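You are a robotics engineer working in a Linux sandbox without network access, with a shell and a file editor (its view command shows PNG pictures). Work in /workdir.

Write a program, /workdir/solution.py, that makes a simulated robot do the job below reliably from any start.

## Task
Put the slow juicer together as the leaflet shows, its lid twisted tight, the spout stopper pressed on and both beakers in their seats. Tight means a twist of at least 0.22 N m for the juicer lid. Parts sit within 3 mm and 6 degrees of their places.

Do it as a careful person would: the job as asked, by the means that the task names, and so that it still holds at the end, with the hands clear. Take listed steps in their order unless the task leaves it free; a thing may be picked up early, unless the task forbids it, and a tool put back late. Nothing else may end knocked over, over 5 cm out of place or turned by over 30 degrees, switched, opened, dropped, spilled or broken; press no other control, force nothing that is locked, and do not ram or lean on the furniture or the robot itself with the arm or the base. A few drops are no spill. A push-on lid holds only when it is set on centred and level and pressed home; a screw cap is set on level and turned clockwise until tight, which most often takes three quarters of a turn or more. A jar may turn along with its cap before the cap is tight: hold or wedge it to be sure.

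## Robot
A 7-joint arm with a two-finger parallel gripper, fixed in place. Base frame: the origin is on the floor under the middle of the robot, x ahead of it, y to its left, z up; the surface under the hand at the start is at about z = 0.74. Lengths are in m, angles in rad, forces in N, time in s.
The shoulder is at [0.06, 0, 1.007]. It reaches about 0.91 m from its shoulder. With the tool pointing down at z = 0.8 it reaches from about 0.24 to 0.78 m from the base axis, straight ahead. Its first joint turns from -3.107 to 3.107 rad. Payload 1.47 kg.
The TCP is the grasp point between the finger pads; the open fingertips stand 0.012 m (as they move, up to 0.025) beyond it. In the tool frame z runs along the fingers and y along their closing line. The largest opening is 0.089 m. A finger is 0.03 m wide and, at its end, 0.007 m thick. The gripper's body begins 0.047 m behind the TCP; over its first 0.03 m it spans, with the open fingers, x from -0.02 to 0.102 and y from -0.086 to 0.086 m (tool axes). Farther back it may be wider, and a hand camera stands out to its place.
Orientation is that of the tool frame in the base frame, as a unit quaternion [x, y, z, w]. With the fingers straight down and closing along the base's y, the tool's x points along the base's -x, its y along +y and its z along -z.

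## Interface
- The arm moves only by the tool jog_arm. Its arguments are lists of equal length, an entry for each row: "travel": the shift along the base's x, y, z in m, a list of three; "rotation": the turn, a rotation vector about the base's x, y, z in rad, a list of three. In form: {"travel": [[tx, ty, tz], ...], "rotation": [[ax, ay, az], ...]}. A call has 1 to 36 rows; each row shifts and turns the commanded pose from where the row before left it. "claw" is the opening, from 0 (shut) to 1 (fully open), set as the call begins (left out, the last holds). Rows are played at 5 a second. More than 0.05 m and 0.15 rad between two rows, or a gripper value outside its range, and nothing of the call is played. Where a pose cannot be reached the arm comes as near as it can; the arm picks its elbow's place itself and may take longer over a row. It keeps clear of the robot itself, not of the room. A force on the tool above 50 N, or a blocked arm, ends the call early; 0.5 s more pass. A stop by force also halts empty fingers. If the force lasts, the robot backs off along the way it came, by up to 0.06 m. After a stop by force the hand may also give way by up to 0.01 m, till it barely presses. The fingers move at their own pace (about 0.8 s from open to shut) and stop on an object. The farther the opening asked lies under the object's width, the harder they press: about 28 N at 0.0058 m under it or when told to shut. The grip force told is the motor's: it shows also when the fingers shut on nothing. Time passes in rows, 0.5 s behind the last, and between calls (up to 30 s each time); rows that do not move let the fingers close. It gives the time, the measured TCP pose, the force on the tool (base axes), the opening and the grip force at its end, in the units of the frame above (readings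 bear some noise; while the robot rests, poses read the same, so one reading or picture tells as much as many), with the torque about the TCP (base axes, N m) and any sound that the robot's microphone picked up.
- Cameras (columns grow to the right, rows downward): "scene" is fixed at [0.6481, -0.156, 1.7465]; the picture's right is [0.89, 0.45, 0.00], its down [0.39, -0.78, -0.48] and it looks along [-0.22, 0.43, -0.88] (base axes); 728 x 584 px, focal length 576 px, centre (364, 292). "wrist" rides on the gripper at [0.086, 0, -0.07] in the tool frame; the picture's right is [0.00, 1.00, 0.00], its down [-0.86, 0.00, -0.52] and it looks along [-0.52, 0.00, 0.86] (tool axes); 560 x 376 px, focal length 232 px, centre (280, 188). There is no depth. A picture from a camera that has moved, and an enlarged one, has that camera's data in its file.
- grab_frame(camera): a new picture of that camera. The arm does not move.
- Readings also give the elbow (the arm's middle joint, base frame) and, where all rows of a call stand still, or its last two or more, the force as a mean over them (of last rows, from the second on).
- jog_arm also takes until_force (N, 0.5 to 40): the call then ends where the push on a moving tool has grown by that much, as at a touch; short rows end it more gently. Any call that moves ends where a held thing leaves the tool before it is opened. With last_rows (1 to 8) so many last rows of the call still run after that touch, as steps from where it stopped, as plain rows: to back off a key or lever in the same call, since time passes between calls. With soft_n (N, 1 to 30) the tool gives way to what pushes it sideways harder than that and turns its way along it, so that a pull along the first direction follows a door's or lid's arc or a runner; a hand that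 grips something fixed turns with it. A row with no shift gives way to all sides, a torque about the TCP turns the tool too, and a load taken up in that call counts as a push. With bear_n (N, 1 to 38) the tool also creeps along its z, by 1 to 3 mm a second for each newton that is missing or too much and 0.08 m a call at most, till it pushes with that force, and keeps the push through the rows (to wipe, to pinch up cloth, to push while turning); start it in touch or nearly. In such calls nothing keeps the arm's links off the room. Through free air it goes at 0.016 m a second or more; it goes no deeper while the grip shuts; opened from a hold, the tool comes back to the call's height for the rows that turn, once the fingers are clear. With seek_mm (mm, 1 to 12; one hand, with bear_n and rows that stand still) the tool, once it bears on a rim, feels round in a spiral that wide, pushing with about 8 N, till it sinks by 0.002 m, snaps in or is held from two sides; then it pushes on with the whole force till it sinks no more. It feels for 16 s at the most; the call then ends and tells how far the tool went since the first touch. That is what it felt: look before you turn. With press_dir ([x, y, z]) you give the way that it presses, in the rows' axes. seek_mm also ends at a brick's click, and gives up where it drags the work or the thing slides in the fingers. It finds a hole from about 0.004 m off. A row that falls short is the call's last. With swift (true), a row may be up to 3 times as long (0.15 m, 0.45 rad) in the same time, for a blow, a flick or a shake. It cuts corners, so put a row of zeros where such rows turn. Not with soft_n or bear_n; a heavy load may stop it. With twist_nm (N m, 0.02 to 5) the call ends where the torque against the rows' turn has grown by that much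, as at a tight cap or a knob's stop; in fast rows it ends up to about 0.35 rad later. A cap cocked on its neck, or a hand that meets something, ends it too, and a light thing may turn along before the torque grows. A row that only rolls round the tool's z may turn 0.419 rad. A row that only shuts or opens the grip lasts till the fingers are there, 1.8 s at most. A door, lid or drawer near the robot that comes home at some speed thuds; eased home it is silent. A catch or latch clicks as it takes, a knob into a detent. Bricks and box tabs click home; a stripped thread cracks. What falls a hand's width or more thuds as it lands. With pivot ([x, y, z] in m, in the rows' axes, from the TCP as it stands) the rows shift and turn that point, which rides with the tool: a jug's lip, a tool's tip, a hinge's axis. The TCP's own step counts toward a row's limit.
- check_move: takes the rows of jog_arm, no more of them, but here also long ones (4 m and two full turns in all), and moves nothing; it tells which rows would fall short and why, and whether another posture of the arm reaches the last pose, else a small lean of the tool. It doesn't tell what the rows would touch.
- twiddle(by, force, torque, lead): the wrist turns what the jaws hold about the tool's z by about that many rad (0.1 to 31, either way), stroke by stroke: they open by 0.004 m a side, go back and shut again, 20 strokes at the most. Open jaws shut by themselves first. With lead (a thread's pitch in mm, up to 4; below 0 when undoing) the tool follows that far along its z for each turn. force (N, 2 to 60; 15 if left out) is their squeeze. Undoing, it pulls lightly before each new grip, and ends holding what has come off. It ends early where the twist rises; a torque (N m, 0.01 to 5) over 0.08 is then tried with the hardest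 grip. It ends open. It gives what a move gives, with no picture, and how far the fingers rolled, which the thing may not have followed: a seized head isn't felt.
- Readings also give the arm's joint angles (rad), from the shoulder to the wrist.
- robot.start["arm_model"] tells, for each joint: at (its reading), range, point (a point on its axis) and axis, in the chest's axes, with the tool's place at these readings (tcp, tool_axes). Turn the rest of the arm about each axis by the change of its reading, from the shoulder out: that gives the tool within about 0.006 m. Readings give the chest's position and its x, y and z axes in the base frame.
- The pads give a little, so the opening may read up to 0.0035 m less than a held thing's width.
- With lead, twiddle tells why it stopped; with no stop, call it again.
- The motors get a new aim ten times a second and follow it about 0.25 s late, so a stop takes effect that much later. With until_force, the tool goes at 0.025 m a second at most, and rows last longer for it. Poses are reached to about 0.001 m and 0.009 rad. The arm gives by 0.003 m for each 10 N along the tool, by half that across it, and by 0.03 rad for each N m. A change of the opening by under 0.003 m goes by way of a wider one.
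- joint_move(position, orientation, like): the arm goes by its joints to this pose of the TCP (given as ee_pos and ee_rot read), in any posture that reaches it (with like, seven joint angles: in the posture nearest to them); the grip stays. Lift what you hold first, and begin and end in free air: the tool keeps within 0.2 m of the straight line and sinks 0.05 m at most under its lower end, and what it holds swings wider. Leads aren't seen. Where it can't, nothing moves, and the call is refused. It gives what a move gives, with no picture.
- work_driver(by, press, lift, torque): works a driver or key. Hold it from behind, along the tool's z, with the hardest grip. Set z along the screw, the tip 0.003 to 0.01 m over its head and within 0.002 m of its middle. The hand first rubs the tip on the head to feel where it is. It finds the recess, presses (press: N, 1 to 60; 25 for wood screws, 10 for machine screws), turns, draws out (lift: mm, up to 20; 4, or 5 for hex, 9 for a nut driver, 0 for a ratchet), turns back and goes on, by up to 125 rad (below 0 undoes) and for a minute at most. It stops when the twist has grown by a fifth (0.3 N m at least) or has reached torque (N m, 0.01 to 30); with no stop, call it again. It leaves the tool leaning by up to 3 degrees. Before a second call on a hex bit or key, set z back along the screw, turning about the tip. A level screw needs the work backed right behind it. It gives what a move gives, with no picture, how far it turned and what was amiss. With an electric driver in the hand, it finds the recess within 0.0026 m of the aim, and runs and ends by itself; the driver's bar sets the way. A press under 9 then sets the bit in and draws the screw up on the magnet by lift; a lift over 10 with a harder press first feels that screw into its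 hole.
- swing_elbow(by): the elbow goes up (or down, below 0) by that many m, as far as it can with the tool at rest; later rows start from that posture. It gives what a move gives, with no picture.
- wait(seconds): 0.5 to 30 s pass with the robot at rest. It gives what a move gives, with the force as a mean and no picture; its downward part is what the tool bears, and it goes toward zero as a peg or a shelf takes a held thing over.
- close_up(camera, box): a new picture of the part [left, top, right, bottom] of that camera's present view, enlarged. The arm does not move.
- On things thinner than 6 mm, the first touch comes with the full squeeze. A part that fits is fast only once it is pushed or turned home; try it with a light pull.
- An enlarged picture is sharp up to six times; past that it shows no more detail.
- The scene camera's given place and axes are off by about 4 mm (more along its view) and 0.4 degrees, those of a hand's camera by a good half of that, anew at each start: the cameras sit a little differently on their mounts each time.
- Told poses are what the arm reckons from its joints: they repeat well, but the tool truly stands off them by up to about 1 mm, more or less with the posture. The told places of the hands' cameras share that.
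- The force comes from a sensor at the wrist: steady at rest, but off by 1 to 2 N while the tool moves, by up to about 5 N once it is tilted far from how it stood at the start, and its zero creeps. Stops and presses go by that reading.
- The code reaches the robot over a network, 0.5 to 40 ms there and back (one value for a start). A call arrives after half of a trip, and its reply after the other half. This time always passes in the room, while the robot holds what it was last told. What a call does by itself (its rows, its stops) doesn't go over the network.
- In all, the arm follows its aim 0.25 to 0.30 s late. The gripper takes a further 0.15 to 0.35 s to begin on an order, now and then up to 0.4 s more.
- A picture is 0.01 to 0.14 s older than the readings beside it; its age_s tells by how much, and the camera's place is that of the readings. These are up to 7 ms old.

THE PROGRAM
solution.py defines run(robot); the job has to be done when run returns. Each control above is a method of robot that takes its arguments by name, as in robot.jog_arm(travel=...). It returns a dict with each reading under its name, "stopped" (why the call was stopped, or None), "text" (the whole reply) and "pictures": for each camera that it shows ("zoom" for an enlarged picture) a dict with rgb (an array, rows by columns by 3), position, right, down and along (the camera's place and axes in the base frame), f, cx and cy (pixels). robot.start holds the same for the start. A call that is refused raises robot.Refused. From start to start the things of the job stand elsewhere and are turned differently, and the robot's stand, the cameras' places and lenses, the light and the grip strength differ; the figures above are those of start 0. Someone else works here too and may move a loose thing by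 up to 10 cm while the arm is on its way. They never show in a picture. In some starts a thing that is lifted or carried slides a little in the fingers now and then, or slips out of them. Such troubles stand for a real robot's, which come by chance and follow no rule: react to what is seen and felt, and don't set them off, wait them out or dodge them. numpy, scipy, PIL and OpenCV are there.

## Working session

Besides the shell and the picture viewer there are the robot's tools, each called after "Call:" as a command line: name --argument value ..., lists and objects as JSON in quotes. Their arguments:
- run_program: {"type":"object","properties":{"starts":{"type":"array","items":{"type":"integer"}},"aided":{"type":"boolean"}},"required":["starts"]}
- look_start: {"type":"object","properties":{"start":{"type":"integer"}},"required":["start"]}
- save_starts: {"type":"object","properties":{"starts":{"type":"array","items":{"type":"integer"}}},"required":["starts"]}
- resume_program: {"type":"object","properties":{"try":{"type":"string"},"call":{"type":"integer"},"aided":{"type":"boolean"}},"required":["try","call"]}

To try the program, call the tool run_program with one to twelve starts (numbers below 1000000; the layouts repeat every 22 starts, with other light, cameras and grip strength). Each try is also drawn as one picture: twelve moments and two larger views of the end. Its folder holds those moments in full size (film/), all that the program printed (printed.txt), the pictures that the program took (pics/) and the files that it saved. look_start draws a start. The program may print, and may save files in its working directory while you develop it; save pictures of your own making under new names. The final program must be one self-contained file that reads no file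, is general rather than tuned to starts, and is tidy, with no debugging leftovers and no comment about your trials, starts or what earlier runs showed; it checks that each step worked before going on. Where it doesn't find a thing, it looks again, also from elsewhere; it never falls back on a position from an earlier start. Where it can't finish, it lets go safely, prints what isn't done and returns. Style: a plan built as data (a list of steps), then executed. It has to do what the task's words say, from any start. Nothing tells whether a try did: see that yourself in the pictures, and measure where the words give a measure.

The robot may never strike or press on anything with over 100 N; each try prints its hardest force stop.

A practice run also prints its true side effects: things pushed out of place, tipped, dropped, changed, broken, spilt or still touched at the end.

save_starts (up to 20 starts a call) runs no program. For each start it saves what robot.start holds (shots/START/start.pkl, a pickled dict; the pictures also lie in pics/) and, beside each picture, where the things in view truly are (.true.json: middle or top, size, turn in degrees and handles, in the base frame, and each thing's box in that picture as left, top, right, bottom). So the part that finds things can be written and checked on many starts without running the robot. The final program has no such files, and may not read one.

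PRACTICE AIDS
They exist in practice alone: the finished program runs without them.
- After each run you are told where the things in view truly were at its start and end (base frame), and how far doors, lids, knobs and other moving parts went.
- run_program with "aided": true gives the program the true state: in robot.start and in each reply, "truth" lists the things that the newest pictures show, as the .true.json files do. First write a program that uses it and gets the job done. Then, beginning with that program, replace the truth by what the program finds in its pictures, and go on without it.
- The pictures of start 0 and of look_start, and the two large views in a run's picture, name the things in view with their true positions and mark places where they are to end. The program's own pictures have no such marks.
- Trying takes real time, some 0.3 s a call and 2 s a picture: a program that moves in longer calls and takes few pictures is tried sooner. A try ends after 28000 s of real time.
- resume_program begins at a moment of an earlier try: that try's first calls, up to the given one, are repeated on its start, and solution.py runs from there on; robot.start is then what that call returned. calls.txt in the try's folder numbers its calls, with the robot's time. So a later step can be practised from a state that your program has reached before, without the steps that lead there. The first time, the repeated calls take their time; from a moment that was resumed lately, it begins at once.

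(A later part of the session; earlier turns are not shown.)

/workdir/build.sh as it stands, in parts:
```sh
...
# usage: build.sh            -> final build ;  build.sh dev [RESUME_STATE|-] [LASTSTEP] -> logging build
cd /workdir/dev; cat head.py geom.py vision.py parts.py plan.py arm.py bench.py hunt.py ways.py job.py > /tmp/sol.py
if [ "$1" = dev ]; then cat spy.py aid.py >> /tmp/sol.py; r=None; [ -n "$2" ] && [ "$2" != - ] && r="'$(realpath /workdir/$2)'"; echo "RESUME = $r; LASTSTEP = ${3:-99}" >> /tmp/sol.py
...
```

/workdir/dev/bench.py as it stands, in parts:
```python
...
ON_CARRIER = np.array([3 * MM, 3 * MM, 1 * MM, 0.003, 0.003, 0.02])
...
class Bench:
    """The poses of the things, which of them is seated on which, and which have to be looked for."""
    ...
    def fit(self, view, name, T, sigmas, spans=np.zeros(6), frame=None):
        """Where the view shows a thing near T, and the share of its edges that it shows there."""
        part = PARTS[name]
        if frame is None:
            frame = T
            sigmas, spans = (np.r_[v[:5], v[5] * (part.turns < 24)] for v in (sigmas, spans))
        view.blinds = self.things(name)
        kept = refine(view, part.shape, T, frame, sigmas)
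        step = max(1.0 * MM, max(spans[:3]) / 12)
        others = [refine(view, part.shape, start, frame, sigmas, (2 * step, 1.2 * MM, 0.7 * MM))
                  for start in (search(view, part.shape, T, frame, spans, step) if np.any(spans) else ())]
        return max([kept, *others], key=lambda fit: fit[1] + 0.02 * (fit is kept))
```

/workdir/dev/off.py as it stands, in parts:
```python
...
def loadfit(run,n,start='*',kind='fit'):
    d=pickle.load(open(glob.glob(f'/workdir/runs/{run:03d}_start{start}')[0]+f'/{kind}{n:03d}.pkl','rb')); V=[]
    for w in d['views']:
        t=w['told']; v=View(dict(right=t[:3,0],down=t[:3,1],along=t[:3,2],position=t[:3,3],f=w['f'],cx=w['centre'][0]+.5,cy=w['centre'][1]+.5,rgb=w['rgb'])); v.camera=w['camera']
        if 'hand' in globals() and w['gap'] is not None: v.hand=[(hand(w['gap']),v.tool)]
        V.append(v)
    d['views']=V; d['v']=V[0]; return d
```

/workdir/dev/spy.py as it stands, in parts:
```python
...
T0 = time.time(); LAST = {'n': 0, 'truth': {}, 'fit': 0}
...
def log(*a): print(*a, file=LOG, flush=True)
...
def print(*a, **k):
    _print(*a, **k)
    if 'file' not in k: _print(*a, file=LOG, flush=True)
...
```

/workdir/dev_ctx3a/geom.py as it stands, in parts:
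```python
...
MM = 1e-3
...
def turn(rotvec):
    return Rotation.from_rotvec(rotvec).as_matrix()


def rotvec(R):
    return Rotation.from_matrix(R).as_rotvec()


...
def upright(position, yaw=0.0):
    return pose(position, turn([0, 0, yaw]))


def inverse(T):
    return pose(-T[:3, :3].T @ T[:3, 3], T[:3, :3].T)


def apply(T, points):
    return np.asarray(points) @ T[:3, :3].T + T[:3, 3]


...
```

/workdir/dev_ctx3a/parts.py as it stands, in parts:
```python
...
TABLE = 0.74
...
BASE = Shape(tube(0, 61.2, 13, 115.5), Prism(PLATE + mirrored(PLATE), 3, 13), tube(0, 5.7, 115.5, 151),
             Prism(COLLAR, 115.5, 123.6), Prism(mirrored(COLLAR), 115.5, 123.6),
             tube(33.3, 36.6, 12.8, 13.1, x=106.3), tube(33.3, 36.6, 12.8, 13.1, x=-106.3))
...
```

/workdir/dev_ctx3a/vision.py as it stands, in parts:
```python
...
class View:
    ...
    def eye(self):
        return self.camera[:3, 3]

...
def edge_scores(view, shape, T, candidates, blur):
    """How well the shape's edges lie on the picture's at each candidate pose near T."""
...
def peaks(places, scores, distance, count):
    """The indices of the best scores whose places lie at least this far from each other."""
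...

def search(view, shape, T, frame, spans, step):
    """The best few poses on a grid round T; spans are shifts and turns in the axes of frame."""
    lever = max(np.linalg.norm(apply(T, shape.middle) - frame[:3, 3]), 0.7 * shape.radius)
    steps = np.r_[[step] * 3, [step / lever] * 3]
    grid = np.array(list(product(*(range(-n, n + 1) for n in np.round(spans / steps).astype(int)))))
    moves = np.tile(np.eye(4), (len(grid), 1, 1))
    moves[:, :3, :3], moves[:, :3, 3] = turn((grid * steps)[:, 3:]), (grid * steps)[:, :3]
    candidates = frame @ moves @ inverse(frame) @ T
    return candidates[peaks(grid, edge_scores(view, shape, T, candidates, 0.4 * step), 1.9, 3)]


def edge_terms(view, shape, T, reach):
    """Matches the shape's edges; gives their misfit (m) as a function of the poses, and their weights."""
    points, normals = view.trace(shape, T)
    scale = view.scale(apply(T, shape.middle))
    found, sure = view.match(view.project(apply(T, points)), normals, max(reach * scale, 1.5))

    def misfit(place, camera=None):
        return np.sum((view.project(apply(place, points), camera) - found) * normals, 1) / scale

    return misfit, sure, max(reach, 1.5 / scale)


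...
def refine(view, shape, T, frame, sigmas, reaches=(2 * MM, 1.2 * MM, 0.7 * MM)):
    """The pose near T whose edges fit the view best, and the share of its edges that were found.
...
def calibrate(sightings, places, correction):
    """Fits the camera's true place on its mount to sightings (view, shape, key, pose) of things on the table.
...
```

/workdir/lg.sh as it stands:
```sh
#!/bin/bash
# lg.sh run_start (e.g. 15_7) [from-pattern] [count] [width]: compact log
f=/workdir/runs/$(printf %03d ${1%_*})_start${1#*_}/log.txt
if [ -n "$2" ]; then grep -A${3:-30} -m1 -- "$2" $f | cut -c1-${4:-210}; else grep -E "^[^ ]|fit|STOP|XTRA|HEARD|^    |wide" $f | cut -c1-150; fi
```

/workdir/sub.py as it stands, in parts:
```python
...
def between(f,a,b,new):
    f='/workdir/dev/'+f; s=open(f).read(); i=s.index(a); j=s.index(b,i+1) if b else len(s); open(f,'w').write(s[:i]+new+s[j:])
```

```bash
cd /workdir; cat dev/job.py
```

```text
# ---------------------------------------------------------------- the job

# Bearing and distance of the places on the table that the hand's camera looks down on in a search.
LOOKOUTS = [(0.75, 0.6), (0.3, 0.56), (1.2, 0.56), (0.75, 0.44), (-0.1, 0.65), (1.6, 0.65), (0.5, 0.68), (1.0, 0.68)]
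ATTEMPTS = 6
TWIST = 0.38


class Job:
    def __init__(self, robot):
        self.arm = Arm(robot)
        self.bench = Bench()
        self.held = self.grasp = self.in_hand = None
        self.way_out = None

    # ---- moving

    def travel(self, goal, floor=CEILING, **how):
        load = (self.held, self.in_hand) if self.held else None
        gap = max(self.arm.gap, how.get("claw", 0) * FULL_GAP)
        if self.arm.follow(best_way(self.bench, self.arm.aim, goal, gap, load, floor), **how):
            raise Trouble("something is in the way")

    def hover(self, tool, height, **how):
        """Goes over this pose, with the lowest point of the hand and its load at this height."""
        points = hand(0).surface(12 * MM)
        if self.held:
            points = np.r_[points, apply(self.in_hand, PARTS[self.held].shape.surface(10 * MM))]
        self.travel(within_reach(tool, tool[2, 3] + height - apply(tool, points)[:, 2].min()), **how)

    def overlook(self, angle, distance):
        self.travel(from_polar(angle, np.clip(distance - 0.1, 0.34, 0.58), TABLE + 0.42, lean_y=-0.54), TABLE + 0.2)

    # ---- seeing

    def look_at(self, *names, margin=0.0):
        if self.held:
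            self.bench.poses[self.held] = self.arm.tool @ self.in_hand
        return self.picture([(name, self.bench.poses[name]) for name in names], margin)

    def picture(self, things, margin):
        points = np.concatenate([apply(T, PARTS[name].shape.surface(8 * MM)) for name, T in things])
        view = self.arm.look(np.concatenate([points + margin * np.r_[way, 0] for way in COMPASS[::4]]))
        if self.held:
            self.bench.poses[self.held] = view.tool @ self.in_hand
        return view

    def hunt(self, names):
        """Looks for lost things from where the hand is: by their colours first, then closely by their edges."""
        wide = self.arm.look()
        maps = colour_maps(wide)
        for name in names:
            part = PARTS[name]
            shift = max(15 * MM, part.shape.radius / 5)
            spans = np.array([shift, shift, 0, 0, 0, 0.25 if part.turns == 1 else 1.6])
            for guess in candidates(wide, maps, self.bench, name):
                view = self.picture([(name, guess)], shift)
                fits = [self.bench.fit(view, name, guess @ upright((0, 0, 0), angle), ROUGHLY, spans)
                        for angle in ((0, np.pi) if name == "base" else (0,))]
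                T, share = max(fits, key=lambda fit: fit[1])
                if share >= part.seen:
                    self.bench.found(name, upright(np.r_[T[:2, 3], guess[2, 3]], yaw_of(T)))
                    break

    def find(self, *names):
        """Searches for the lost ones of these things, first near where they were last."""
        last = [self.bench.poses[n][:3, 3] for n in names if n in self.bench.lost and n in self.bench.poses]
        for lookout in [(bearing(p), span(p)) for p in last] + LOOKOUTS:
            if self.bench.lost.intersection(names):
                self.overlook(*lookout)
                self.hunt([name for name in names if name in self.bench.lost])
        if self.bench.lost.intersection(names):
            raise Trouble("not found: " + ", ".join(self.bench.lost.intersection(names)))

    def track(self, view, name, shift):
        """Updates a loose thing from a view; gives how far it stands from where it was thought to be."""
        old, points = self.bench.poses[name], PARTS[name].shape.surface(8 * MM)
        T, share = self.bench.fit(view, name, old, ON_TABLE, np.array([shift, shift, 0, 0, 0, 0.2]))
        if share < PARTS[name].seen:
            self.bench.lost.add(name)
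            self.find(name)
            return np.inf
        self.bench.move(name, T)
        return np.linalg.norm(apply(T, points) - apply(old, points), axis=1).max()

    def check_hold(self, view):
        """Measures how the part sits in the fingers: it slides downward and swings about their closing line."""
        part, closing = PARTS[self.held], view.tool[:3, 1]
        level = unit(np.cross(UP, closing))
        frame = pose(apply(view.tool, [0, 0, fingertip(self.arm.gap) - self.grasp.depth / 2]),
                     np.c_[level, closing, np.cross(level, closing)])
        pinch = bool(part.grip.radius)
        sigmas = np.array([0.7 * MM, 0.5 * MM, 3 * MM, 0.03 if pinch else 0.003, 0.03, 0.02 * (part.turns < 24 or pinch)])
        T, share = self.bench.fit(view, self.held, view.tool @ self.in_hand, sigmas,
                                  np.array([2 * MM, 0, 10 * MM, 0, 0.15, 0.15 * pinch]), frame)
        if share >= 0.6 * part.seen:
            self.in_hand, self.bench.poses[self.held] = inverse(view.tool) @ T, T
        return share >= 0.6 * part.seen

    def check_seat(self, step, view):
        """Tells whether the view shows the part in its seat, and notes where it shows it."""
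        part, home = PARTS[step.part], nearest_turn(step.part, self.bench.seat(step), self.bench.poses[step.part])
        T, share = self.bench.fit(view, step.part, home, IN_SEAT, np.array([3 * MM, 3 * MM, 6 * MM, 0, 0, 0]))
        off = inverse(home) @ T
        self.note("seated", off[:3, 3], f"lean {np.degrees(lean_of(T)):.1f} share {share:.2f}")
        if share < 0.8 * part.seen:
            return False
        if np.linalg.norm(apply(off, part.shape.middle) - part.shape.middle) > 3 * MM or angle_between(home, T) > 0.09:
            self.bench.poses[step.part] = T
            return False
        self.bench.poses[step.part] = upright(np.r_[T[:2, 3], home[2, 3]], yaw_of(T))
        return True

    # ---- handling

    def holds(self):
        return bool(self.held) and -4.5 * MM < self.arm.gap - self.grasp.width < 1.5 * MM and self.arm.gap > 1 * MM

    def take_hold(self, name, grasp, T):
        """Goes down round the part from just over it and shuts the fingers."""
        self.way_out = self.arm.aim
        self.arm.line(shifted(T @ grasp.pose, (grasp.depth + 6 * MM) * (T[:3, :3] @ grasp.away)))
        if self.arm.line(T @ grasp.pose, 4 * MM, until_force=5):
            raise Trouble(f"the fingers met something on their way round the {name}")
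        self.arm.claw(0)
        self.held, self.grasp, self.in_hand = name, grasp, inverse(self.arm.tool) @ T
        self.in_hand[1, 3] = inverse(grasp.pose)[1, 3]
        if not self.holds():
            raise Trouble(f"the fingers did not close on the {name}")

    def let_go(self):
        T = self.bench.poses[self.held] = self.arm.tool @ self.in_hand
        self.held = self.way_out = None
        self.arm.claw(self.grasp.opening)
        self.arm.line(shifted(self.arm.aim, (self.grasp.depth + 15 * MM) * (T[:3, :3] @ self.grasp.away)), 0.01)

    def pick(self, step):
        """Picks a part up so that it can go to its seat; if no grasp serves for both, it is moved first."""
        name = step.part
        for _ in range(ATTEMPTS):
            grasp, T = best_grasp(self.bench, name, [(self.bench.seat(step), step.entry * MM + 5 * MM)])
            direct = grasp is not None
            if not direct:
                grasp, T = best_grasp(self.bench, name, [])
            if grasp is None:
                raise Trouble(f"there is no way to grasp the {name}")
            self.hover(T @ grasp.pose, max(CEILING, T[2, 3] + PARTS[name].shape.height + 0.025), claw=grasp.opening / FULL_GAP)
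            if self.track(self.look_at(name, margin=0.02), name, 12 * MM) > 15 * MM:
                continue
            T = nearest_turn(name, self.bench.poses[name], T)
            self.travel(shifted(T @ grasp.pose, (grasp.depth + 15 * MM) * (T[:3, :3] @ grasp.away)), TABLE)
            if self.track(self.look_at(name, margin=0.005), name, 4 * MM) > 5 * MM:
                continue
            self.take_hold(name, grasp, nearest_turn(name, self.bench.poses[name], T))
            self.way_out = None
            seated = T[2, 3] > TABLE + 8 * MM
            self.arm.line(shifted(self.arm.aim, max(LIFT, seated * (step.entry + 5) * MM) * UP), 0.012)
            if direct:
                return
            self.put_aside()
        raise Trouble(f"the {name} could not be picked up for its seat")

    def put_aside(self):
        """Sets the held part down on a free spot of the table."""
        spot = best_spot(self.bench, self.held, self.grasp._replace(pose=inverse(self.in_hand)))
        self.hover(spot @ inverse(self.in_hand), CEILING)
        self.check_hold(self.look_at(self.held))
        self.travel(shifted(spot, 15 * MM * UP) @ inverse(self.in_hand), TABLE)
        self.lower(spot, 4)
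        name = self.held
        self.let_go()
        self.bench.poses[name] = spot

    def bring(self, step):
        """Brings the held part just over its seat; gives the pose that it has at home."""
        name, rise = step.part, step.entry * MM + 5 * MM
        for _ in range(ATTEMPTS):
            _, home = best_turn(self.bench, name, self.grasp._replace(pose=inverse(self.in_hand)), self.bench.seat(step), rise)
            if home is None:
                raise Trouble(f"the {name} cannot be brought to its seat in this grasp")
            self.hover(home @ inverse(self.in_hand), self.bench.top() + 0.025)
            view = self.look_at(name, "base")
            if not self.check_hold(view):
                raise Trouble(f"the {name} does not sit in the fingers as it should")
            if self.track(view, "base", 8 * MM) > 10 * MM:
                continue
            home = nearest_turn(name, self.bench.seat(step), home)
            self.travel(shifted(home, rise * UP) @ inverse(self.in_hand), TABLE, until_force=8)
            view = self.look_at(name, step.carrier)
            self.check_hold(view)
            T, share = self.bench.fit(view, step.carrier, self.bench.poses[step.carrier], ON_CARRIER,
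                                      np.array([2 * MM, 2 * MM, 0, 0, 0, 0.05]))
            if share >= 0.8 * PARTS[step.carrier].seen:
                self.bench.move(step.carrier, T)
                home = nearest_turn(name, self.bench.seat(step), home)
                self.arm.settle(shifted(home, rise * UP) @ inverse(self.in_hand))
                self.way_out = self.arm.aim
                return home
        raise Trouble(f"the seat of the {name} does not stay where it was seen")

    def height_over(self, home):
        return (self.arm.tool @ self.in_hand)[2, 3] - home[2, 3]

    def lower(self, home, force):
        goal = shifted(self.arm.aim, -(self.height_over(home) + 8 * MM) * UP)
        return self.arm.line(goal, 2.5 * MM, until_force=force)

    def wiggle(self):
        """Feels for the seat in a small spiral, bearing down lightly."""
        start, share = self.arm.aim, np.linspace(0, 1, 29)[1:]
        radii, angles = 1.8 * MM * np.sin(np.pi * share ** 1.5), 7 * np.pi * share
        rows = [shifted(start, [r * np.cos(a), r * np.sin(a), 0]) for r, a in zip(radii, angles)]
        self.arm.follow(rows + [start] * 4, bear_n=3, press_dir=[0, 0, -1])

    def insert(self, step, home, force):
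        """Lowers the held part until it is borne at the height of its seat."""
        for _ in range(3):
            touched = self.lower(home, force)
            self.note("lowered", self.height_over(home))
            if abs(self.height_over(home)) > 2 * MM:
                self.check_hold(self.look_at(step.part))
            if touched and abs(self.height_over(home)) <= 2 * MM:
                return
            if touched:
                self.wiggle()
        raise Trouble(f"the {step.part} does not go into its seat")

    def leave(self, step):
        self.let_go()
        if not self.check_seat(step, self.look_at(step.part, step.carrier)):
            raise Trouble(f"the {step.part} is not seen in its seat")
        self.bench.carriers[step.part] = step.carrier

    def recover(self, step):
        """After trouble: backs out, sets down what is held, and counts the step's part as lost if it fell."""
        if self.held and not self.holds():
            self.bench.poses[self.held] = self.arm.tool @ self.in_hand
            self.bench.lost.add(self.held)
            self.held = None
            self.arm.claw(self.grasp.opening)
        if self.held in self.bench.carriers:
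            self.let_go()
        if self.way_out is not None:
            way_out, self.way_out = self.way_out, None
            self.arm.line(way_out, 6 * MM)
        if self.held:
            self.put_aside()

    # ---- the steps

    def survey(self, _):
        self.find("base", "leaflet")
        self.calibrate()
        self.find(*PARTS)

    def calibrate(self):
        """Finds the camera's true place on its mount from four views of the base."""
        views, poses = [], []
        for roll, height in ((-2.2, 0.20), (-0.75, 0.18), (0.75, 0.24), (2.2, 0.18)):
            middle = self.bench.poses["base"][:3, 3]
            self.hover(from_polar(bearing(middle), span(middle), TABLE, roll=roll), TABLE + height, claw=1.0)
            views.append(self.look_at("base", margin=0.01))
            T, share = self.bench.fit(views[-1], "base", self.bench.poses["base"],
                                      np.array([10 * MM, 10 * MM, 10 * MM, 0.01, 0.01, 0.1]),
                                      np.array([12 * MM, 12 * MM, 0, 0, 0, 0.06]))
            poses.append(T)
            if share < PARTS["base"].seen:
                self.bench.lost.add("base")
                raise Trouble("the base is no longer where it was seen")
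        correction, fitted, misfit = calibrate([(v, BASE, "base", T) for v, T in zip(views, poses)],
                                               {"base": self.bench.poses["base"]}, self.arm.correction)
        if misfit > 0.4 * MM:
            self.bench.lost.add("base")
            raise Trouble("the views of the base do not agree")
        self.arm.correction = correction
        self.bench.move("base", fitted["base"])

    def set_in(self, step):
        self.find("base", step.part)
        self.pick(step)
        self.insert(step, self.bring(step), 4)
        self.leave(step)

    def press_on(self, step):
        """A harder push than needed would lever the bowl up, so the force grows only until the snap is heard."""
        self.find("base", step.part)
        self.pick(step)
        home = self.bring(step)
        self.arm.heard = ""
        for force in (4, 6, 9, 13):
            self.lower(home, force)
            self.note("pressed", self.height_over(home), self.arm.heard.strip())
            if "snap" in self.arm.heard.split("pop")[-1]:
                break
            self.wiggle()
        else:
            raise Trouble(f"the {step.part} does not snap on")
        self.leave(step)
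        if "snap" not in self.arm.heard.split("pop")[-1]:
            del self.bench.carriers[step.part]
            raise Trouble(f"the {step.part} came loose again")

    def tighten(self, step):
        """Turns the part clockwise, stroke by stroke, until the twist is reached with the part down in its seat."""
        for _ in range(12):
            grasp, T, angle = best_stroke(self.bench, step.part)
            self.travel(shifted(T @ grasp.pose, (grasp.depth + 15 * MM) * UP), TABLE, claw=grasp.opening / FULL_GAP)
            idle = self.arm.twist
            self.take_hold(step.part, grasp, T)
            tight = False
            for share in np.diff(np.linspace(0, angle, int(angle / 0.8) + 2)):
                axis = upright((self.arm.aim @ self.in_hand)[:3, 3])
                rows = [nudged(self.arm.aim, np.r_[0, 0, 0, 0, 0, -a], axis) for a in np.linspace(0, share, 15)[1:]]
                tight = self.arm.follow(rows, bear_n=6, press_dir=[0, 0, -1],
                                        twist_nm=float(np.clip(TWIST - (self.arm.twist - idle), 0.08, TWIST)))
                self.note("twist", tight, self.height_over(self.bench.seat(step)), self.arm.twist - idle)
                if tight:
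                    break
            self.let_go()
            if tight:
                if not self.check_seat(step, self.look_at(step.part)):
                    raise Trouble(f"the {step.part} binds before it is down")
                return
        raise Trouble(f"the {step.part} does not get tight")

    def stand_clear(self, _):
        self.overlook(*LOOKOUTS[0])


def carry_out(job, step, errors):
    """Does a step, taking it up again after trouble; tells whether it got done."""
    for attempt in range(ATTEMPTS):
        try:
            if attempt:
                job.recover(step)
            getattr(job, step.action.replace(" ", "_"))(step)
            return True
        except errors as trouble:
            print(f"{step.action} {step.part}: {trouble}")
    return False


def run(robot):
    job, errors = Job(robot), (Trouble, robot.Refused)
    for done, step in enumerate(PLAN):
        if not carry_out(job, step, errors):
            carry_out(job, PLAN[-1], errors)
            print("Not done:", "; ".join(f"{s.action} {s.part}" for s in PLAN[done:-1]))
            return
    print("The juicer is put together.")
```

```bash
cd /workdir; ./lg.sh 15_7 | head -60; cat dev/lib.py; cat tmp/hu.py; head -20 tmp/sf2.py
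```

```text
== 0 survey the table call 0 0.0 0
  wide003
  fit1 base 0.47 d [-18.5 6.0 -6.0] [0.0 0.0 2.8] at [473.7 505.1 -6.0] 2.1s err [-2.3 0.1 -6.0] tilt 0/0.0 yaw -44.0/136.5
  fit2 base 0.60 d [18.5 -6.0 -6.3] [0.0 0.0 2.8] at [473.7 505.2 -6.3] 1.4s err [-2.3 0.2 -6.3] tilt 0/0.0 yaw -44.0/-43.5
  wide007
  wide010
  wide013
  wide016
  wide019
  wide022
  fit3 leaflet 0.99 d [0.1 -7.7 -4.3] [0.0 0.0 14.0] at [732.9 586.1 -4.3] 0.3s 
  fit4 base 0.43 d [-1.1 3.7 0.3] [-0.1 -0.3 0.2] at [475.5 508.6 0.3] 0.6s err [-0.7 4.0 0.3] tilt 0/0.3 yaw -44.0/-43.3
  fit5 base 0.48 d [-1.7 -1.2 0.3] [0.4 -0.2 -0.1] at [471.7 505.5 0.3] 0.7s err [-4.9 0.4 0.3] tilt 0/0.4 yaw -44.0/-43.6
  fit6 base 0.43 d [3.6 -2.2 -1.9] [-0.0 0.0 -0.7] at [474.8 501.1 -1.9] 0.6s err [-1.1 -3.9 -1.9] tilt 0/0.0 yaw -44.0/-44.3
  fit7 base 0.39 d [6.1 2.2 2.0] [-0.3 -0.3 -0.2] at [479.6 502.6 2.0] 0.6s err [3.6 -2.0 2.0] tilt 0/0.4 yaw -44.0/-43.7
survey the table: the views of the base do not agree
  wide038
  fit8 base 0.65 d [-8.8 -6.9 -6.2] [0.0 0.0 1.3] at [473.4 504.9 -6.2] 0.9s err [-2.6 -0.1 -6.2] tilt 0/0.0 yaw -44.0/-43.6
  fit9 base 0.51 d [8.7 6.9 -5.4] [0.0 0.0 1.4] at [473.4 504.8 -5.4] 1.1s err [-2.6 -0.2 -5.4] tilt 0/0.0 yaw -44.0/136.5
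  fit10 base 0.42 d [-1.0 4.3 0.7] [0.0 -0.2 -0.0] at [475.6 508.7 0.7] 0.7s err [-0.6 3.8 0.7] tilt 0/0.2 yaw -44.0/-43.6
  fit11 base 0.46 d [-1.8 -0.6 0.2] [0.3 -0.2 -0.1] at [471.7 505.6 0.2] 0.9s err [-4.8 0.5 0.2] tilt 0/0.4 yaw -44.0/-43.6
  fit12 base 0.43 d [3.4 -2.0 -1.9] [-0.0 -0.1 -0.7] at [474.5 501.1 -1.9] 0.8s err [-1.5 -3.8 -1.9] tilt 0/0.1 yaw -44.0/-44.3
  fit13 base 0.39 d [6.6 2.7 1.4] [-0.3 -0.4 -0.0] at [480.0 502.3 1.4] 0.8s err [3.9 -2.0 1.4] tilt 0/0.5 yaw -44.0/-43.6
survey the table: the views of the base do not agree
  wide054
  fit14 base 0.64 d [-8.6 -6.7 -6.2] [0.0 0.0 1.3] at [473.6 504.8 -6.2] 0.9s err [-2.4 -0.2 -6.2] tilt 0/0.0 yaw -44.0/-43.6
  fit15 base 0.48 d [8.6 6.7 0.3] [0.0 0.0 1.3] at [473.6 504.9 0.3] 1.0s err [-2.4 -0.1 0.3] tilt 0/0.0 yaw -44.0/136.5
  fit16 base 0.40 d [-1.2 4.6 0.9] [0.1 -0.1 -0.0] at [475.9 509.0 0.9] 0.8s err [-0.3 4.0 0.9] tilt 0/0.2 yaw -44.0/-43.6
  fit17 base 0.45 d [-1.8 -0.8 -0.1] [0.1 -0.1 -0.2] at [471.7 505.5 -0.1] 0.8s err [-4.4 0.4 -0.1] tilt 0/0.2 yaw -44.0/-43.7
  fit18 base 0.40 d [3.8 -1.6 -1.3] [0.2 0.0 -0.6] at [475.2 501.1 -1.3] 0.8s err [-0.9 -4.1 -1.3] tilt 0/0.2 yaw -44.0/-44.2
  fit19 base 0.39 d [6.4 2.5 1.8] [-0.3 -0.4 -0.0] at [480.0 502.2 1.8] 0.8s err [3.9 -2.1 1.8] tilt 0/0.5 yaw -44.0/-43.6
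survey the table: the views of the base do not agree
  wide070
  fit20 base 0.48 d [-4.9 -6.8 -5.1] [0.0 0.0 3.2] at [473.6 504.7 -5.1] 1.0s err [-2.4 -0.3 -5.1] tilt 0/0.0 yaw -44.0/136.8
  fit21 base 0.64 d [4.7 6.8 -6.2] [0.0 0.0 2.8] at [473.4 504.8 -6.2] 0.9s err [-2.6 -0.2 -6.2] tilt 0/0.0 yaw -44.0/-43.6
  fit22 base 0.38 d [-1.1 4.7 -0.1] [0.2 -0.1 0.2] at [475.9 509.0 -0.1] 0.8s err [-0.3 3.8 -0.1] tilt 0/0.2 yaw -44.0/-43.4
  fit23 base 0.46 d [-1.8 -0.6 0.4] [0.3 -0.2 -0.1] at [471.7 505.6 0.4] 0.8s err [-4.7 0.5 0.4] tilt 0/0.4 yaw -44.0/-43.6
  fit24 base 0.43 d [3.9 -1.4 -1.4] [0.3 -0.2 -0.4] at [475.3 501.1 -1.4] 0.8s err [-1.1 -4.0 -1.4] tilt 0/0.3 yaw -44.0/-43.9
  fit25 base 0.37 d [5.9 3.7 2.0] [0.1 -0.2 0.2] at [480.3 503.4 2.0] 0.7s err [4.0 -1.5 2.0] tilt 0/0.3 yaw -44.0/-43.3
survey the table: the views of the base do not agree
  wide086
  fit26 base 0.65 d [-8.6 -6.9 -6.1] [0.0 0.0 1.3] at [473.4 504.8 -6.1] 0.9s err [-2.6 -0.2 -6.1] tilt 0/0.0 yaw -44.0/-43.6
  fit27 base 0.50 d [8.6 6.9 -5.3] [0.0 0.0 1.3] at [473.5 504.7 -5.3] 0.9s err [-2.5 -0.3 -5.3] tilt 0/0.0 yaw -44.0/136.5
  fit28 base 0.43 d [-1.2 4.5 0.6] [-0.1 -0.3 0.2] at [475.7 508.9 0.6] 0.7s err [-0.4 4.2 0.6] tilt 0/0.3 yaw -44.0/-43.4
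  fit29 base 0.44 d [-0.2 -0.6 -2.6] [0.1 -0.3 -0.0] at [472.9 504.5 -2.6] 0.8s err [-3.4 -0.3 -2.6] tilt 0/0.3 yaw -44.0/-43.6
  fit30 base 0.45 d [3.4 -1.9 -2.3] [-0.1 -0.1 -0.7] at [474.6 501.1 -2.3] 0.7s err [-1.5 -3.8 -2.3] tilt 0/0.1 yaw -44.0/-44.3
  fit31 base 0.33 d [6.3 3.3 1.7] [-0.1 -0.2 1.4] at [480.3 502.8 1.7] 0.8s err [4.1 -1.8 1.7] tilt 0/0.3 yaw -44.0/-42.2
  wide102
  fit32 pulp beaker 0.23 d [-1.4 -7.1 -0.0] [0.0 0.0 0.0] at [620.6 201.8 -0.0] 0.1s err [-126.3 127.8 -0.0] tilt 0/0.0
  fit33 pulp beaker 0.78 d [5.7 -5.7 -2.4] [0.0 0.0 0.0] at [747.5 71.5 -2.4] 0.1s err [0.6 -2.5 -2.4] tilt 0/0.0
  fit34 juice beaker 0.67 d [3.0 -1.9 -0.4] [0.0 0.0 0.0] at [259.8 668.0 -0.4] 0.1s err [-2.1 -1.0 -0.4] tilt 0/0.0
  fit35 sieve 0.74 d [-3.0 1.6 -0.6] [0.0 0.0 0.0] at [273.4 474.3 -0.6] 0.2s err [-1.6 -0.7 -0.1] tilt 0/0.0
  fit36 bowl 0.52 d [3.6 9.0 -1.9] [0.0 0.0 2.7] at [199.5 808.0 -1.9] 0.5s err [-2.5 -0.2 -1.4] tilt 0/0.0 yaw 60.0/60.0
  fit37 stopper 0.91 d [-1.3 1.0 -0.7] [0.0 0.0 0.0] at [517.7 253.0 -0.7] 0.1s err [-1.0 -1.0 -0.7] tilt 0/0.0
  fit38 gate 0.70 d [-0.2 -3.6 -0.0] [0.0 0.0 2.6] at [360.1 409.1 4.0] 0.3s err [-0.9 -0.9 -0.0] tilt 0/0.0 yaw -27.0/64.2
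  fit39 ring 0.62 d [-1.1 -1.0 -0.6] [0.0 0.0 0.0] at [376.9 278.0 -0.6] 0.1s err [-0.9 -1.0 -0.6] tilt 0/0.0
  fit40 cage 0.57 d [-0.1 -1.8 -1.6] [0.0 0.0 0.0] at [696.5 324.3 -1.6] 0.1s err [-0.4 -0.7 -1.6] tilt 0/0.0
  fit41 basket 0.70 d [0.1 -0.5 -0.8] [0.0 0.0 0.0] at [618.0 206.6 -0.8] 0.2s err [-1.0 -1.4 -0.8] tilt 0/0.0
  fit42 auger 0.56 d [-0.1 -4.3 -0.0] [0.0 0.0 0.0] at [486.6 177.0 -0.0] 0.1s err [-2.3 0.0 -0.0] tilt 0/0.0
  fit43 lid 0.55 d [-1.2 -1.5 -1.1] [0.0 0.0 0.0] at [162.5 566.8 -1.1] 0.2s err [-2.4 -1.2 -1.1] tilt 0/0.0
import os,sys,pickle,json,glob
def load(*names):
    g={}
    for n in ('head',)+names:
        f=f'/workdir/dev/{n}.py'; exec(compile(open(f).read(),f,'exec'),g)
    return g
import os,time; os.environ['MODS']='geom vision parts plan arm bench hunt ways job'
exec(open('/workdir/tmp/pl.py').read().split("if __name__")[0].replace("os.environ['MODS']='geom vision parts plan arm bench hunt ways job'",""))
res={n:[] for n in PARTS}; tt={n:0 for n in PARTS}
for s in map(int,sys.argv[1:]):
    st=pickle.load(open(f'shots/{s}/start.pkl','rb')); P=truth(s)
    for cam in ('scene','wrist'):
        v=View(st['pictures'][cam]); M=colour_maps(v)
        if cam=='wrist': v.hand=[(hand(.089),v.tool)]
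        seen={TRUE.get(e['name']) for e in json.load(open(f'shots/{s}/pics/000_{cam}.true.json'))['things']}
        b=Bench(); b.poses={k:P[k] for k in ('leaflet','base') if k in P}
        for n in [k for k in PARTS if k not in ('stand','leaflet')]:
            if n not in seen: continue
            t=time.time(); c,step=candidates(v,M,Bench() if n in ('leaflet',) else b,n,4); tt[n]+=time.time()-t
            d=[np.linalg.norm((T-P[n])[:2,3]) for _,T in c]; ok=[i for i,x in enumerate(d) if x<max(.02,1.5*step)]
            i=ok[0] if ok else -1
            dy=wrap((yaw_of(c[i][1])-yaw_of(P[n]))*2)/2 if ok and PARTS[n].turns<24 else 0
            res[n].append((cam,s,i,c[i][0] if ok else 0,d[i] if ok else 0,dy,max([x[0] for k,x in enumerate(c) if k not in ok] or [0])))
for n,r in [(k,r) for k,r in res.items() if r]:
    for cam in ('scene','wrist'):
        q=[x for x in r if x[0]==cam]; g=[x for x in q if x[2]>=0]
        print(f'{n:13}{cam}',''.join(str(x[2]) if x[2]>=0 else '-' for x in q).ljust(21),'score',np.percentile([x[3] for x in g],[0,20,50]) if g else '','wrong',np.percentile([x[6] for x in q],[50,100]),'err',round(max([x[4] for x in g] or [0])*1e3),'yaw',round(np.degrees(max([abs(x[5]) for x in g] or [0]))),f'{tt[n]/len(r):.2f}s')
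# joint fit: shape params + per-group (camera correction, pose)
import os; os.environ['MODS']='geom vision parts plan arm bench hunt ways job'
exec(open('/workdir/dev/off.py').read())
from scipy.spatial import cKDTree
def shapefit(build,p0,groups,fixcam=False,reaches=(2,1.5,1.2,1,.7,.7,.5),zs=0.7):
    # groups: list of dict(views, T, C)
    p=dict(p0); names=list(p); N=len(names); G=len(groups); acc=np.zeros(N+12*G)
    sig=np.r_[np.full(N,3.0),np.tile([10,10,zs,1e-3,1e-3,30]+([1e-3]*6 if fixcam else [3,3,3,3,3,3]),G)]
    for reach in reaches:
        s=build(p); alt=[build({**p,n:p[n]+.02}) for n in names]; J=[];R=[];W=[]
        for j,g in enumerate(groups):
            T=g['T']
            for v in g['views']:
                v.camera=v.told@g['C']
                eye=apply(inverse(T),v.eye); step=1.5*MM; pts,nn=v.trace(s,T,step)
                if len(pts)<5: continue
                sc=v.scale(apply(T,s.middle)); u=v.project(apply(T,pts)); found,sure=v.match(u,nn,max(reach*MM*sc,1.5))
                res=lambda P,TT=T,cam=None: np.sum((v.project(apply(TT,P),cam)-found)*nn,1)/sc*1e3
                r=res(pts); Jv=np.zeros((len(r),len(acc)))
                for i,a in enumerate(alt):
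```

```bash
cd /workdir; ./lg.sh 15_2 | head -80; cat lint.py
```

```text
== 0 survey the table call 0 0.0 0
  wide003
  fit1 base 0.68 d [-4.7 4.8 0.4] [0.0 0.0 5.0] at [521.6 395.4 0.4] 1.0s err [-1.4 2.4 0.4] tilt 0/0.0 yaw -30.0/-30.3
  fit2 base 0.56 d [4.8 -4.9 0.4] [0.0 0.0 5.0] at [521.6 395.5 0.4] 1.0s err [-1.4 2.5 0.4] tilt 0/0.0 yaw -30.0/149.7
  fit3 leaflet 0.17 d [12.0 -48.3 2.8] [0.0 0.0 -11.5] at [573.9 543.2 2.8] 0.3s 
  wide008
  wide011
  fit4 leaflet 0.98 d [7.3 -17.3 2.1] [0.0 0.0 -4.6] at [675.7 572.3 2.1] 0.4s 
  fit5 base 0.73 d [4.6 -1.4 -0.1] [-0.2 -0.0 0.3] at [524.9 391.9 -0.1] 0.8s err [1.9 -0.9 -0.1] tilt 0/0.2 yaw -30.0/-30.0
  fit6 base 0.81 d [2.4 1.3 -0.1] [0.0 -0.1 0.2] at [524.4 395.3 -0.1] 0.7s err [1.3 2.3 -0.1] tilt 0/0.1 yaw -30.0/-30.1
  fit7 base 0.73 d [0.3 -1.0 0.0] [-0.1 -0.0 0.4] at [521.4 394.4 0.0] 0.7s err [-1.6 1.5 0.0] tilt 0/0.1 yaw -30.0/-29.9
  fit8 base 0.80 d [2.0 -3.4 -0.4] [0.0 -0.1 0.2] at [521.7 391.5 -0.4] 0.7s err [-1.4 -1.5 -0.4] tilt 0/0.1 yaw -30.0/-30.0
  wide027
  fit9 pulp beaker 0.84 d [3.3 -3.7 -1.3] [0.0 0.0 0.0] at [781.0 31.6 -1.3] 0.1s err [2.1 -0.4 -1.3] tilt 0/0.0
  fit10 juice beaker 0.67 d [3.3 -5.1 -0.5] [0.0 0.0 0.0] at [164.3 628.9 -0.5] 0.1s err [-0.6 0.9 -0.5] tilt 0/0.0
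  fit11 sieve 0.22 d [14.3 -11.1 0.6] [0.0 0.0 0.0] at [811.5 231.2 0.6] 0.1s err [633.5 -179.8 1.1] tilt 0/0.0
  fit12 sieve 0.18 d [-1.7 2.1 -0.6] [0.0 0.0 0.0] at [872.4 205.9 -0.6] 0.1s err [694.4 -205.1 -0.1] tilt 0/0.0
  fit13 sieve 0.19 d [-14.8 7.1 -0.3] [0.0 0.0 0.0] at [825.1 245.1 -0.3] 0.1s err [647.1 -165.9 0.2] tilt 0/0.0
  fit14 bowl 0.57 d [1.4 3.5 -1.3] [0.0 0.0 0.0] at [302.4 721.9 -1.3] 0.6s err [-1.1 0.9 -0.8] tilt 0/0.0 yaw 105.0/105.1
  fit15 stopper 0.93 d [-0.4 1.3 -0.7] [0.0 0.0 0.0] at [314.6 370.3 -0.7] 0.1s err [-0.1 0.3 -0.7] tilt 0/0.0
  fit16 gate 0.42 d [-7.0 6.5 -0.0] [0.0 0.0 2.2] at [386.0 228.5 4.0] 0.3s err [-16.0 13.5 -0.0] tilt 0/0.0 yaw -8.0/2.2
  fit17 ring 0.80 d [-1.1 0.1 -0.9] [0.0 0.0 0.0] at [631.9 162.1 -0.9] 0.1s err [1.2 0.1 -0.9] tilt 0/0.0
  fit18 cage 0.62 d [-1.4 1.8 -0.3] [0.0 0.0 0.0] at [829.4 232.0 -0.3] 0.1s err [1.5 1.0 -0.3] tilt 0/0.0
  fit19 basket 0.73 d [0.5 -7.1 0.2] [0.0 0.0 0.0] at [554.2 129.4 0.2] 0.2s err [0.2 0.4 0.2] tilt 0/0.0
  fit20 auger 0.47 d [-0.8 -3.8 0.0] [0.0 0.0 0.0] at [698.0 -70.9 0.0] 0.1s err [-1.9 2.1 0.0] tilt 0/0.0
  fit21 lid 0.60 d [1.2 5.1 -0.9] [0.0 0.0 0.0] at [240.8 531.3 -0.9] 0.2s err [-0.1 0.3 -0.9] tilt 0/0.0
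  fit22 hopper 0.89 d [6.7 0.6 -0.8] [0.0 0.0 0.0] at [78.8 526.9 -0.8] 0.1s err [-0.2 -0.1 -0.8] tilt 0/0.0
  fit23 pusher 0.70 d [0.1 -3.6 -0.7] [0.0 0.0 0.0] at [744.6 106.2 -0.7] 0.1s err [0.8 0.2 -0.7] tilt 0/0.0
  wide045
  fit24 sieve 0.21 d [15.3 0.5 -0.2] [0.0 0.0 0.0] at [816.8 221.4 -0.2] 0.1s err [638.8 -189.6 0.3] tilt 0/0.0
  fit25 sieve 0.18 d [-14.8 3.3 0.3] [0.0 0.0 0.0] at [863.6 254.1 0.3] 0.1s err [685.6 -156.9 0.8] tilt 0/0.0
  fit26 sieve 0.11 d [0.2 -0.5 -0.1] [0.0 0.0 0.0] at [878.6 207.5 -0.1] 0.1s err [700.6 -203.5 0.4] tilt 0/0.0
  wide051
  fit27 sieve 0.83 d [0.1 -1.8 -0.4] [0.0 0.0 0.0] at [178.3 411.2 -0.4] 0.1s err [0.3 0.2 0.1] tilt 0/0.0
The juicer is put together.
real 107
import ast,sys,builtins
t=ast.parse(open('/workdir/solution.py').read())
top={n.name for n in t.body if isinstance(n,(ast.FunctionDef,ast.ClassDef))}
G=set(top)|set(dir(builtins))
for n in t.body:
    for x in ast.walk(n):
        if isinstance(n,(ast.Assign,)) and isinstance(x,ast.Name) and isinstance(x.ctx,ast.Store): G.add(x.id)
        if isinstance(x,ast.alias): G.add((x.asname or x.name).split('.')[0])
def funcs(b):
    for n in b:
        if isinstance(n,ast.FunctionDef): yield n
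        if isinstance(n,ast.ClassDef): yield from funcs(n.body)
for f in funcs(t.body):
    loc={x.arg for x in ast.walk(f) if isinstance(x,ast.arg)}|{x.id for x in ast.walk(f) if isinstance(x,ast.Name) and isinstance(x.ctx,ast.Store)}
    inner={x.name for x in ast.walk(f) if isinstance(x,(ast.FunctionDef,ast.ExceptHandler)) and x is not f}
    called={x.func.id for x in ast.walk(f) if isinstance(x,ast.Call) and isinstance(x.func,ast.Name)}
    for s in loc&called&top: print('SHADOW',f.name,s)
    for x in ast.walk(f):
        if isinstance(x,ast.Name) and isinstance(x.ctx,ast.Load) and x.id not in loc|G|inner: print('UNDEFINED',f.name,x.id)
```

```bash
cd /workdir; python - <<'E'
from sub import *
between('vision.py','def search(','def edge_terms','''def search(view, shape, T, frame, spans):
    """The best few poses on a grid round T, and the grid's step; spans are shifts and turns in the axes of frame."""
    lever = max(np.linalg.norm(apply(T, shape.middle) - frame[:3, 3]), 0.7 * shape.radius)
    steps = np.r_[[1.0 * MM] * 3, [1.0 * MM / lever] * 3]
    while np.prod(2 * np.round(spans / steps) + 1) > 9000:
        steps *= 1.1
    grid = np.array(list(product(*(range(-n, n + 1) for n in np.round(spans / steps).astype(int)))))
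    moves = np.tile(np.eye(4), (len(grid), 1, 1))
    moves[:, :3, :3], moves[:, :3, 3] = turn((grid * steps)[:, 3:]), (grid * steps)[:, :3]
    candidates = frame @ moves @ inverse(frame) @ T
    return candidates[peaks(grid, edge_scores(view, shape, T, candidates, 0.4 * steps[0]), 1.9, 3)], steps[0]


''')
between('bench.py','        step = max(1.0 * MM, max(spans[:3]) / 12)',None,'''        starts, step = search(view, part.shape, T, frame, spans) if np.any(spans) else ((), 0)
        others = [refine(view, part.shape, start, frame, sigmas, (2 * step, 1.2 * MM, 0.7 * MM)) for start in starts]
        return max([kept, *others], key=lambda fit: fit[1] + 0.02 * (fit is kept))
''')
E
cat > tmp/cal.py <<'E'
import os,time; os.environ['MODS']='geom vision parts plan arm bench hunt ways job'
exec(open('/workdir/dev/off.py').read())
import re
for st in (7,2,17,19):
    L=[l for l in open(f'runs/015_start{st}/log.txt') if l.startswith('  fit')]
    ns=[int(l.split()[0][3:]) for l in L if l.split()[1]=='base']
    D=[loadfit(15,n,st) for n in ns]; D=[d for d in D if d['sigmas'][3]>0.005]
    for k in range(0,min(len(D),8)-3,4):
      ds=D[k:k+4]
      for flip in (0,np.pi):
        b=Bench(); T0=ds[0]['T']@upright((0,0,0),flip); t=time.time(); P=[];S=[]
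        for d in ds:
            d['v'].camera=d['v'].told
            T,s=b.fit(d['v'],'base',T0,np.array([10*MM,10*MM,10*MM,.01,.01,.1]),np.array([10*MM,10*MM,8*MM,0,0,.04])); P.append(T); S.append(s)
        C,F,m=calibrate([(d['v'],BASE,'base',T) for d,T in zip(ds,P)],{'base':T0},np.eye(4))
        S2=[b.fit(d['v'],'base',F['base'],ON_CARRIER)[1] for d in ds]
        e=ds[0]['truth'].get('base')
        print(st,k,flip>0,np.array(S),'z',np.array([T[2,3]-TABLE for T in P])*1e3,'C',C[:3,3]*1e3,np.degrees(rotvec(C[:3,:3])),'m',round(m*1e3,2),np.array(S2),'err',(apply(F['base'],BASE.middle+[0,0,-.002])-e['centre'])*1e3 if e else '',round(time.time()-t,1))
E
python tmp/cal.py
```

```text
7 0 False [0.69 0.75 0.73 0.67] z [-5.72 -5.56 -5.76 -5.4 ] C [ 0.93 -0.84 -6.69] [-0.09  0.02  0.01] m 0.24 [0.7  0.75 0.73 0.67] err [-0.6  -0.25 -0.08] 3.2
7 0 True [0.56 0.66 0.62 0.55] z [-5.6  -5.49 -5.93 -5.63] C [ 0.92 -0.61 -6.66] [-0.05  0.02  0.01] m 0.36 [0.57 0.65 0.62 0.55] err [-0.68 -0.28 -0.08] 3.2
7 4 False [0.7  0.76 0.74 0.68] z [-5.44 -5.58 -5.5  -5.44] C [ 0.78 -0.78 -6.62] [-0.06  0.05  0.03] m 0.23 [0.69 0.75 0.74 0.67] err [-0.66 -0.09 -0.09] 3.4
7 4 True [0.55 0.66 0.62 0.56] z [-5.58 -5.5  -5.64 -5.21] C [ 0.79 -0.63 -6.55] [-0.03  0.05  0.03] m 0.35 [0.55 0.66 0.62 0.56] err [-0.68 -0.1  -0.08] 3.3
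2 0 False [0.74 0.81 0.74 0.8 ] z [-0.11 -0.05  0.06 -0.39] C [1.97 1.38 0.45] [ 0.08 -0.   -0.01] m 0.22 [0.72 0.81 0.73 0.8 ] err [ 0.11  0.19 -0.01] 3.2
2 0 True [0.62 0.64 0.6  0.64] z [ 0.1   0.06 -0.49 -0.63] C [1.97 1.23 0.51] [ 0.06 -0.   -0.01] m 0.34 [0.61 0.65 0.6  0.66] err [ 0.12  0.17 -0.  ] 3.3
17 0 False [0.78 0.67 0.81 0.68] z [1.58 1.58 1.65 1.71] C [0.68 0.69 2.14] [0.08 0.14 0.08] m 0.21 [0.77 0.69 0.81 0.69] err [0.93 0.98 0.02] 3.4
17 0 True [0.66 0.55 0.68 0.58] z [1.68 1.9  1.54 1.75] C [0.76 0.72 2.2 ] [0.09 0.13 0.07] m 0.31 [0.67 0.57 0.68 0.57] err [0.92 0.98 0.02] 3.4
```

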